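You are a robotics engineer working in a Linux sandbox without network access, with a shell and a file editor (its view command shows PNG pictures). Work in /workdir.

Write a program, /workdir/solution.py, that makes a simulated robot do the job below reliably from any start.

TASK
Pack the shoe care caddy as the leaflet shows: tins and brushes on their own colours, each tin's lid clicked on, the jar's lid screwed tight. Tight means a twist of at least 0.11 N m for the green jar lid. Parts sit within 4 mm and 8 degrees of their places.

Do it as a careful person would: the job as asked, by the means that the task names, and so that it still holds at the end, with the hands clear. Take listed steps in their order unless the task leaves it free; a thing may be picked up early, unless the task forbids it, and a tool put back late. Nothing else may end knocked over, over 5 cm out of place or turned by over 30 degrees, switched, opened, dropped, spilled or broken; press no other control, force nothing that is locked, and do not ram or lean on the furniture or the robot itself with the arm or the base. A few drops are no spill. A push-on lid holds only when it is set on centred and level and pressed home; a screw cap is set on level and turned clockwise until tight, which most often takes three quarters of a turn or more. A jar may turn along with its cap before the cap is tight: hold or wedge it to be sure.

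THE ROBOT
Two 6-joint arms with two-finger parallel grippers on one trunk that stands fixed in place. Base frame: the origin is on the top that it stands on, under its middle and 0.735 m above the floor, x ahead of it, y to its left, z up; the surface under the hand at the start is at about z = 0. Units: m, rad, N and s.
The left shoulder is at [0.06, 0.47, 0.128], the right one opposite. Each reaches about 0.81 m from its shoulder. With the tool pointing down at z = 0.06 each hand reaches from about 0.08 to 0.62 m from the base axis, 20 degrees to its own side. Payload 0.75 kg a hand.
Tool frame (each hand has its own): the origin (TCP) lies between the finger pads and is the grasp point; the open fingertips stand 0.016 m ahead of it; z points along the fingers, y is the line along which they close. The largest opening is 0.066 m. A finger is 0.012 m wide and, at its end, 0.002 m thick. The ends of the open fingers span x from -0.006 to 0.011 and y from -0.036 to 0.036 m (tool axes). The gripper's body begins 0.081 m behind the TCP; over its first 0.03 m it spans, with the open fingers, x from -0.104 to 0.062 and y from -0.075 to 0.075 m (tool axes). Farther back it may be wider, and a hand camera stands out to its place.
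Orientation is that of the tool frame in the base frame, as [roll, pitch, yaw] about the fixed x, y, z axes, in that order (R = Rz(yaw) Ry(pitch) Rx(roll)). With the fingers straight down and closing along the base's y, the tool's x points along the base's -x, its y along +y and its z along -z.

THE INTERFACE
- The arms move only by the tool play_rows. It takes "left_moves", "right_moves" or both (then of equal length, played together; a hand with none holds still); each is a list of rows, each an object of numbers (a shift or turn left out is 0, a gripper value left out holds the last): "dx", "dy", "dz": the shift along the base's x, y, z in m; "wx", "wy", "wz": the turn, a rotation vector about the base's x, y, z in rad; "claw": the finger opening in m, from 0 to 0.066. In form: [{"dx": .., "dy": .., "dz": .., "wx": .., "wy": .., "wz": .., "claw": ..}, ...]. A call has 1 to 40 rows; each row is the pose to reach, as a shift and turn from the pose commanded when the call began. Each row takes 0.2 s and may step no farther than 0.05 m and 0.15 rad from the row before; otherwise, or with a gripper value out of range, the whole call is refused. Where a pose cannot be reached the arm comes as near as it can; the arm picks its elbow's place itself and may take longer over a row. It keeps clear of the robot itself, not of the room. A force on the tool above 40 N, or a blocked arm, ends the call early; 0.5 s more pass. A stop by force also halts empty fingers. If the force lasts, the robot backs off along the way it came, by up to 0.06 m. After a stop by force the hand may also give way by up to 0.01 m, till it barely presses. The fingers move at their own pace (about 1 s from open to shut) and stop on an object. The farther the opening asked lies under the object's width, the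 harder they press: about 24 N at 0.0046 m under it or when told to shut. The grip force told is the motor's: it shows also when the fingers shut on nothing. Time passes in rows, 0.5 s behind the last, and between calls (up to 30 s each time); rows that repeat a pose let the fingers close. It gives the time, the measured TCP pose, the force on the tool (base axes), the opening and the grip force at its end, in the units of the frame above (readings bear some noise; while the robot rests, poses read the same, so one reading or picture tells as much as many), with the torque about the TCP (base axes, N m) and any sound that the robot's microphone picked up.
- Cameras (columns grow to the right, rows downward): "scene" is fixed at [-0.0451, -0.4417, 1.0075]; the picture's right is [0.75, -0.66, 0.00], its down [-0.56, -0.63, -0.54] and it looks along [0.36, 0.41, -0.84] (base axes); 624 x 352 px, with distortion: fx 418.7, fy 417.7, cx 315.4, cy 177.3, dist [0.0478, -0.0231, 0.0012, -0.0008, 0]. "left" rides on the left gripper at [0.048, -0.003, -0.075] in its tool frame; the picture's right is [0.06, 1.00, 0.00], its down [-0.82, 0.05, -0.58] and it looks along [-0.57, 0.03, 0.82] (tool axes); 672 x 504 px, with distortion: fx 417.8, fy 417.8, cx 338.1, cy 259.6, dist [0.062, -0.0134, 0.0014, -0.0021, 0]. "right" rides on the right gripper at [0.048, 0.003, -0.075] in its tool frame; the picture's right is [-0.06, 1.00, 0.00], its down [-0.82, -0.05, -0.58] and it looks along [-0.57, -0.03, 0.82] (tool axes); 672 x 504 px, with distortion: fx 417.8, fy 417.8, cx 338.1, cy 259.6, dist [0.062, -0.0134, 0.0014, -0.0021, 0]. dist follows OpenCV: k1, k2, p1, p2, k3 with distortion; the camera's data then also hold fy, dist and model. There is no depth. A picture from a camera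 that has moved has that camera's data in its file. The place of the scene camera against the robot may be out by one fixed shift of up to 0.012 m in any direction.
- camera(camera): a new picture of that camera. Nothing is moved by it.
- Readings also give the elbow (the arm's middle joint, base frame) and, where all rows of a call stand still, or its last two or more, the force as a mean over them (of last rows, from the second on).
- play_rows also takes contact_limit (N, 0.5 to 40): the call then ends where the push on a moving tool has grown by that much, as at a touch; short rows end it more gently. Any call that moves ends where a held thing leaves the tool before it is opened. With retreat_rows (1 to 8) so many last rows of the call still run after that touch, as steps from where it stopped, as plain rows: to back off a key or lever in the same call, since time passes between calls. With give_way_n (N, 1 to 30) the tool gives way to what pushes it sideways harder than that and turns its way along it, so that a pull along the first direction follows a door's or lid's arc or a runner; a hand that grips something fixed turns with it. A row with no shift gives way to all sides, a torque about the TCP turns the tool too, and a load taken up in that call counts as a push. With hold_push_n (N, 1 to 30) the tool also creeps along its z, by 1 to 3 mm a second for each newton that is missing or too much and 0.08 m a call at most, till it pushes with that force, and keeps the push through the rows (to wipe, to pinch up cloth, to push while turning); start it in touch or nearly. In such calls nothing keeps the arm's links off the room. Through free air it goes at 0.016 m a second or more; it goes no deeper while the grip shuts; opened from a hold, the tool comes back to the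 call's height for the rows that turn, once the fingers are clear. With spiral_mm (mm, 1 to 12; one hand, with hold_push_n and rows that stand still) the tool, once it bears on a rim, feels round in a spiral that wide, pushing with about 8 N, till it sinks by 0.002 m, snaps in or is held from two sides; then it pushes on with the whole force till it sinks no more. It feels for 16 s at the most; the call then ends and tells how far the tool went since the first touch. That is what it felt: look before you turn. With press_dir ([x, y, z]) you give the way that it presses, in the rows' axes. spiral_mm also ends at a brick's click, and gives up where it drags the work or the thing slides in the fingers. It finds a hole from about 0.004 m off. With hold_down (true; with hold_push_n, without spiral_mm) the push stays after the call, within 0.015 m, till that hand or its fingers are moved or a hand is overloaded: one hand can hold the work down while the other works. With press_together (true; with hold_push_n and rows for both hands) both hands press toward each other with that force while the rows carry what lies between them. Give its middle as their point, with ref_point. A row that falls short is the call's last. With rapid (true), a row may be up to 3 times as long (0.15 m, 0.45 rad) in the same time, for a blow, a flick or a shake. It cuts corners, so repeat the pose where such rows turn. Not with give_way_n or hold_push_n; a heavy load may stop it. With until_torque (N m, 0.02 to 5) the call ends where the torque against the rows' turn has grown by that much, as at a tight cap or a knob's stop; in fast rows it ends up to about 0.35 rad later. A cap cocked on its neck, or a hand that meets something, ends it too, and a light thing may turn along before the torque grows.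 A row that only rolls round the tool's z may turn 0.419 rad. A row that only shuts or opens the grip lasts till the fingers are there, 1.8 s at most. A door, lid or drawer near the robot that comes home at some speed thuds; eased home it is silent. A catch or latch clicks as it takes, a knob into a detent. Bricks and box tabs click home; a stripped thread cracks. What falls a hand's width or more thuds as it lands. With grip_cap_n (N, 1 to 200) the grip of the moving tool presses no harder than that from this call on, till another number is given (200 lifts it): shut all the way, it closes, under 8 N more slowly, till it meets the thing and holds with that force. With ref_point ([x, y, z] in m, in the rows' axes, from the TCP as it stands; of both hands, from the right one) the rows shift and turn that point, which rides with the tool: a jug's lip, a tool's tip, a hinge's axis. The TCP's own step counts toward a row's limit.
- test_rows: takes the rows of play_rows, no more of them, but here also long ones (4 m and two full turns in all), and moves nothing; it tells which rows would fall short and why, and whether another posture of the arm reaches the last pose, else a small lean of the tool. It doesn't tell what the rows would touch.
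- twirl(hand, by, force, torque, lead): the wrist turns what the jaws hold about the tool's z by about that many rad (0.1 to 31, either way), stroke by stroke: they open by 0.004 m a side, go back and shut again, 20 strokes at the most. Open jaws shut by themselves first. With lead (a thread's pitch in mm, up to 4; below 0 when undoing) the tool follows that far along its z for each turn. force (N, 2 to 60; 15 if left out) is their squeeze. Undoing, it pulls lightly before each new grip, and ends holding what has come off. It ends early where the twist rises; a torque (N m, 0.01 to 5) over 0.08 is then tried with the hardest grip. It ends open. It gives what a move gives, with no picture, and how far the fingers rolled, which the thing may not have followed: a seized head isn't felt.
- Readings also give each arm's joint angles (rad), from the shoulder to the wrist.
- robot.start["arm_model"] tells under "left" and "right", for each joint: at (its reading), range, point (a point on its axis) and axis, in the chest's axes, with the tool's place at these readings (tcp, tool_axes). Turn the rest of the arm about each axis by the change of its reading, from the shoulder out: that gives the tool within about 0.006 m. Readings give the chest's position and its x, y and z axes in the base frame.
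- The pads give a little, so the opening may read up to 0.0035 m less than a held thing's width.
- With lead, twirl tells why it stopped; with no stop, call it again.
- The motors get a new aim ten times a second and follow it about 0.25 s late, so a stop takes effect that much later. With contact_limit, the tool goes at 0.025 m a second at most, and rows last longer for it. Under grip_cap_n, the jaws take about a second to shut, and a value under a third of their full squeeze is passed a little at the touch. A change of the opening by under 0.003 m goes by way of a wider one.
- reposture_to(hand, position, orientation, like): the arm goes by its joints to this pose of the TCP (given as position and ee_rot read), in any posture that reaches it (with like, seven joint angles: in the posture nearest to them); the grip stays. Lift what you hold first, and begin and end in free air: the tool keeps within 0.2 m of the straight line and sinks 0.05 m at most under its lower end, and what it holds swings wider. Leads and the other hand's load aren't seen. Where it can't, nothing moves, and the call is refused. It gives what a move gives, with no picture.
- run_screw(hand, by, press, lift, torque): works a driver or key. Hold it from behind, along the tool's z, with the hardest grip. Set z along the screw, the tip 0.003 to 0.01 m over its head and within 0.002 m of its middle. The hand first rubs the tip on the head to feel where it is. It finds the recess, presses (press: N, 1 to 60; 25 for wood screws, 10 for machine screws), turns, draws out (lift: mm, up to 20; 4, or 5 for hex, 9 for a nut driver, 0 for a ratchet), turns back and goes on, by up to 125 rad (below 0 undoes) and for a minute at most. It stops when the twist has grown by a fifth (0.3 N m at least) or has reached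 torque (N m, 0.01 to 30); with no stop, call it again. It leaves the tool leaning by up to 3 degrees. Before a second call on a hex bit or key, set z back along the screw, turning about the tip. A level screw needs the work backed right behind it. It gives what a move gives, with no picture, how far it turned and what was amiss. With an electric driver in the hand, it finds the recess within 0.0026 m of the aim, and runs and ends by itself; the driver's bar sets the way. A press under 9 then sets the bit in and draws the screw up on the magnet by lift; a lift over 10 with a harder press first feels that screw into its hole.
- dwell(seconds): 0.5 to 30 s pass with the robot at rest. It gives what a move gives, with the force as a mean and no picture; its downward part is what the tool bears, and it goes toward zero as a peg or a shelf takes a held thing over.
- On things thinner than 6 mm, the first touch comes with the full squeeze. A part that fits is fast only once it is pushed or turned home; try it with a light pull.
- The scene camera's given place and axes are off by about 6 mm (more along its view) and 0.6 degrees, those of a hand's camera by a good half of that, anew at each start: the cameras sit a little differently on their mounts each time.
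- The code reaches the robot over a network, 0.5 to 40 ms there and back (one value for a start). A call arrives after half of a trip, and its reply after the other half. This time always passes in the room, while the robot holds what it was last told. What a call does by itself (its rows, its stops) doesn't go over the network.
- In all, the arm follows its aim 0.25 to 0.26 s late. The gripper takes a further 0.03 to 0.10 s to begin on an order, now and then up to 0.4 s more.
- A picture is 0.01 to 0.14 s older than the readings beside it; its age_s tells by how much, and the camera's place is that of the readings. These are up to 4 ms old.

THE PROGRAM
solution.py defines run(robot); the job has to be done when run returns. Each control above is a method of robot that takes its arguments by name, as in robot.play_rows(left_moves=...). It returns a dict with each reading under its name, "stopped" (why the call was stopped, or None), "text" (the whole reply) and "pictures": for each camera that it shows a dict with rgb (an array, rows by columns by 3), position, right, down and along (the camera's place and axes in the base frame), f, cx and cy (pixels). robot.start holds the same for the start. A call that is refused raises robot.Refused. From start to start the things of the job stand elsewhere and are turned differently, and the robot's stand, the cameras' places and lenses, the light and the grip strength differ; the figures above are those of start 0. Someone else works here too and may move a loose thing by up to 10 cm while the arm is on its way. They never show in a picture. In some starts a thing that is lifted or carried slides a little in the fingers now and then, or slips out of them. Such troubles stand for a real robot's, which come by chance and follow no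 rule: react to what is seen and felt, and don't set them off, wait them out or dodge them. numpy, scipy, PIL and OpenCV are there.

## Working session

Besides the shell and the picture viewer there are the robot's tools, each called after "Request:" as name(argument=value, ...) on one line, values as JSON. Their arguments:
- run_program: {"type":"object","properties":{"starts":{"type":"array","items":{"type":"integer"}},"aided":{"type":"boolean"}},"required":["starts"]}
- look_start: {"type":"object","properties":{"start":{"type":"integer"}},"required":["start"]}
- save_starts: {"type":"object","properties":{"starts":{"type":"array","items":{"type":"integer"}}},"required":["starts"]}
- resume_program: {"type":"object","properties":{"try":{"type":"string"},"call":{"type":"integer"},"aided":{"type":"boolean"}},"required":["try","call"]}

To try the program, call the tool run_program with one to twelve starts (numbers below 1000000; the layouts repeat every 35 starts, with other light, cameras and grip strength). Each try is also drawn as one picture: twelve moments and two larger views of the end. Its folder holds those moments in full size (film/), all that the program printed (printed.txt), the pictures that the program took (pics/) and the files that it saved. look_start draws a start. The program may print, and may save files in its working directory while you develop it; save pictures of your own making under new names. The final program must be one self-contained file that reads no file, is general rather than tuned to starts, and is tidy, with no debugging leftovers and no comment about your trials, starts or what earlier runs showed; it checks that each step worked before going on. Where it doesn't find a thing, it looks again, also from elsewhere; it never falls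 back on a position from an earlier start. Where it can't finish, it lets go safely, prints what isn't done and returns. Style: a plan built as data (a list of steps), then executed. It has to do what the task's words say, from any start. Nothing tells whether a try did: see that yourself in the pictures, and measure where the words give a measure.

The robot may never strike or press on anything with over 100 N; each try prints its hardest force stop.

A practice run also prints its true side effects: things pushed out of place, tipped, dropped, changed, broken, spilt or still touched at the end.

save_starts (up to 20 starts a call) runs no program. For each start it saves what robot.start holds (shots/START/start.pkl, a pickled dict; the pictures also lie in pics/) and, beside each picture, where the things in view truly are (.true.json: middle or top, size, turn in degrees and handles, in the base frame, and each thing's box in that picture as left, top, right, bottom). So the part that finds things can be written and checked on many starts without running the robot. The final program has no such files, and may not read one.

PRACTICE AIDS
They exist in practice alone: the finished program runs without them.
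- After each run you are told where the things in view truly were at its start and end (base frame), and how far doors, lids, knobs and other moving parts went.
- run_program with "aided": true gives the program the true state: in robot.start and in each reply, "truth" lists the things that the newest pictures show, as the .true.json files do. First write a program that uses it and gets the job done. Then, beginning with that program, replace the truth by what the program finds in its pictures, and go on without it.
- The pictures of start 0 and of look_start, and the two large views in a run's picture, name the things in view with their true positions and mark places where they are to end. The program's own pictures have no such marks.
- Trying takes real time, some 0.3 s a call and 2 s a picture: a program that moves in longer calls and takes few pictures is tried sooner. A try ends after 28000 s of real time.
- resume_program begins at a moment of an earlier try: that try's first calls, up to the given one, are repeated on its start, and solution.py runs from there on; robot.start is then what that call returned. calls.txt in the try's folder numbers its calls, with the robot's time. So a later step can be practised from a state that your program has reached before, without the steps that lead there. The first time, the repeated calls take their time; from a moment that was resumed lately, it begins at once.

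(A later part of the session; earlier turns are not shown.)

View /workdir/runs/042_start182/film.png

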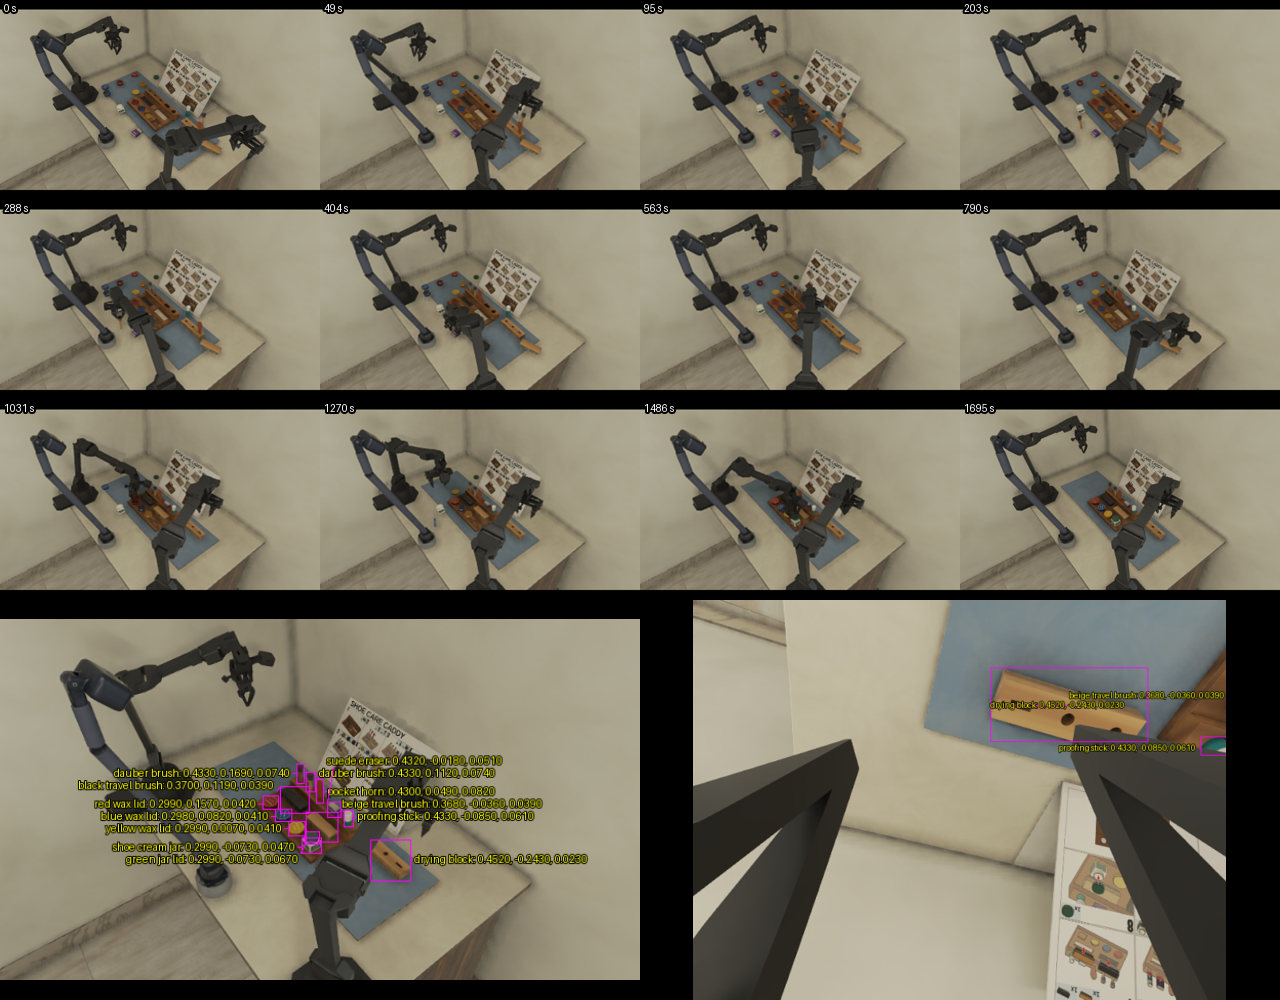

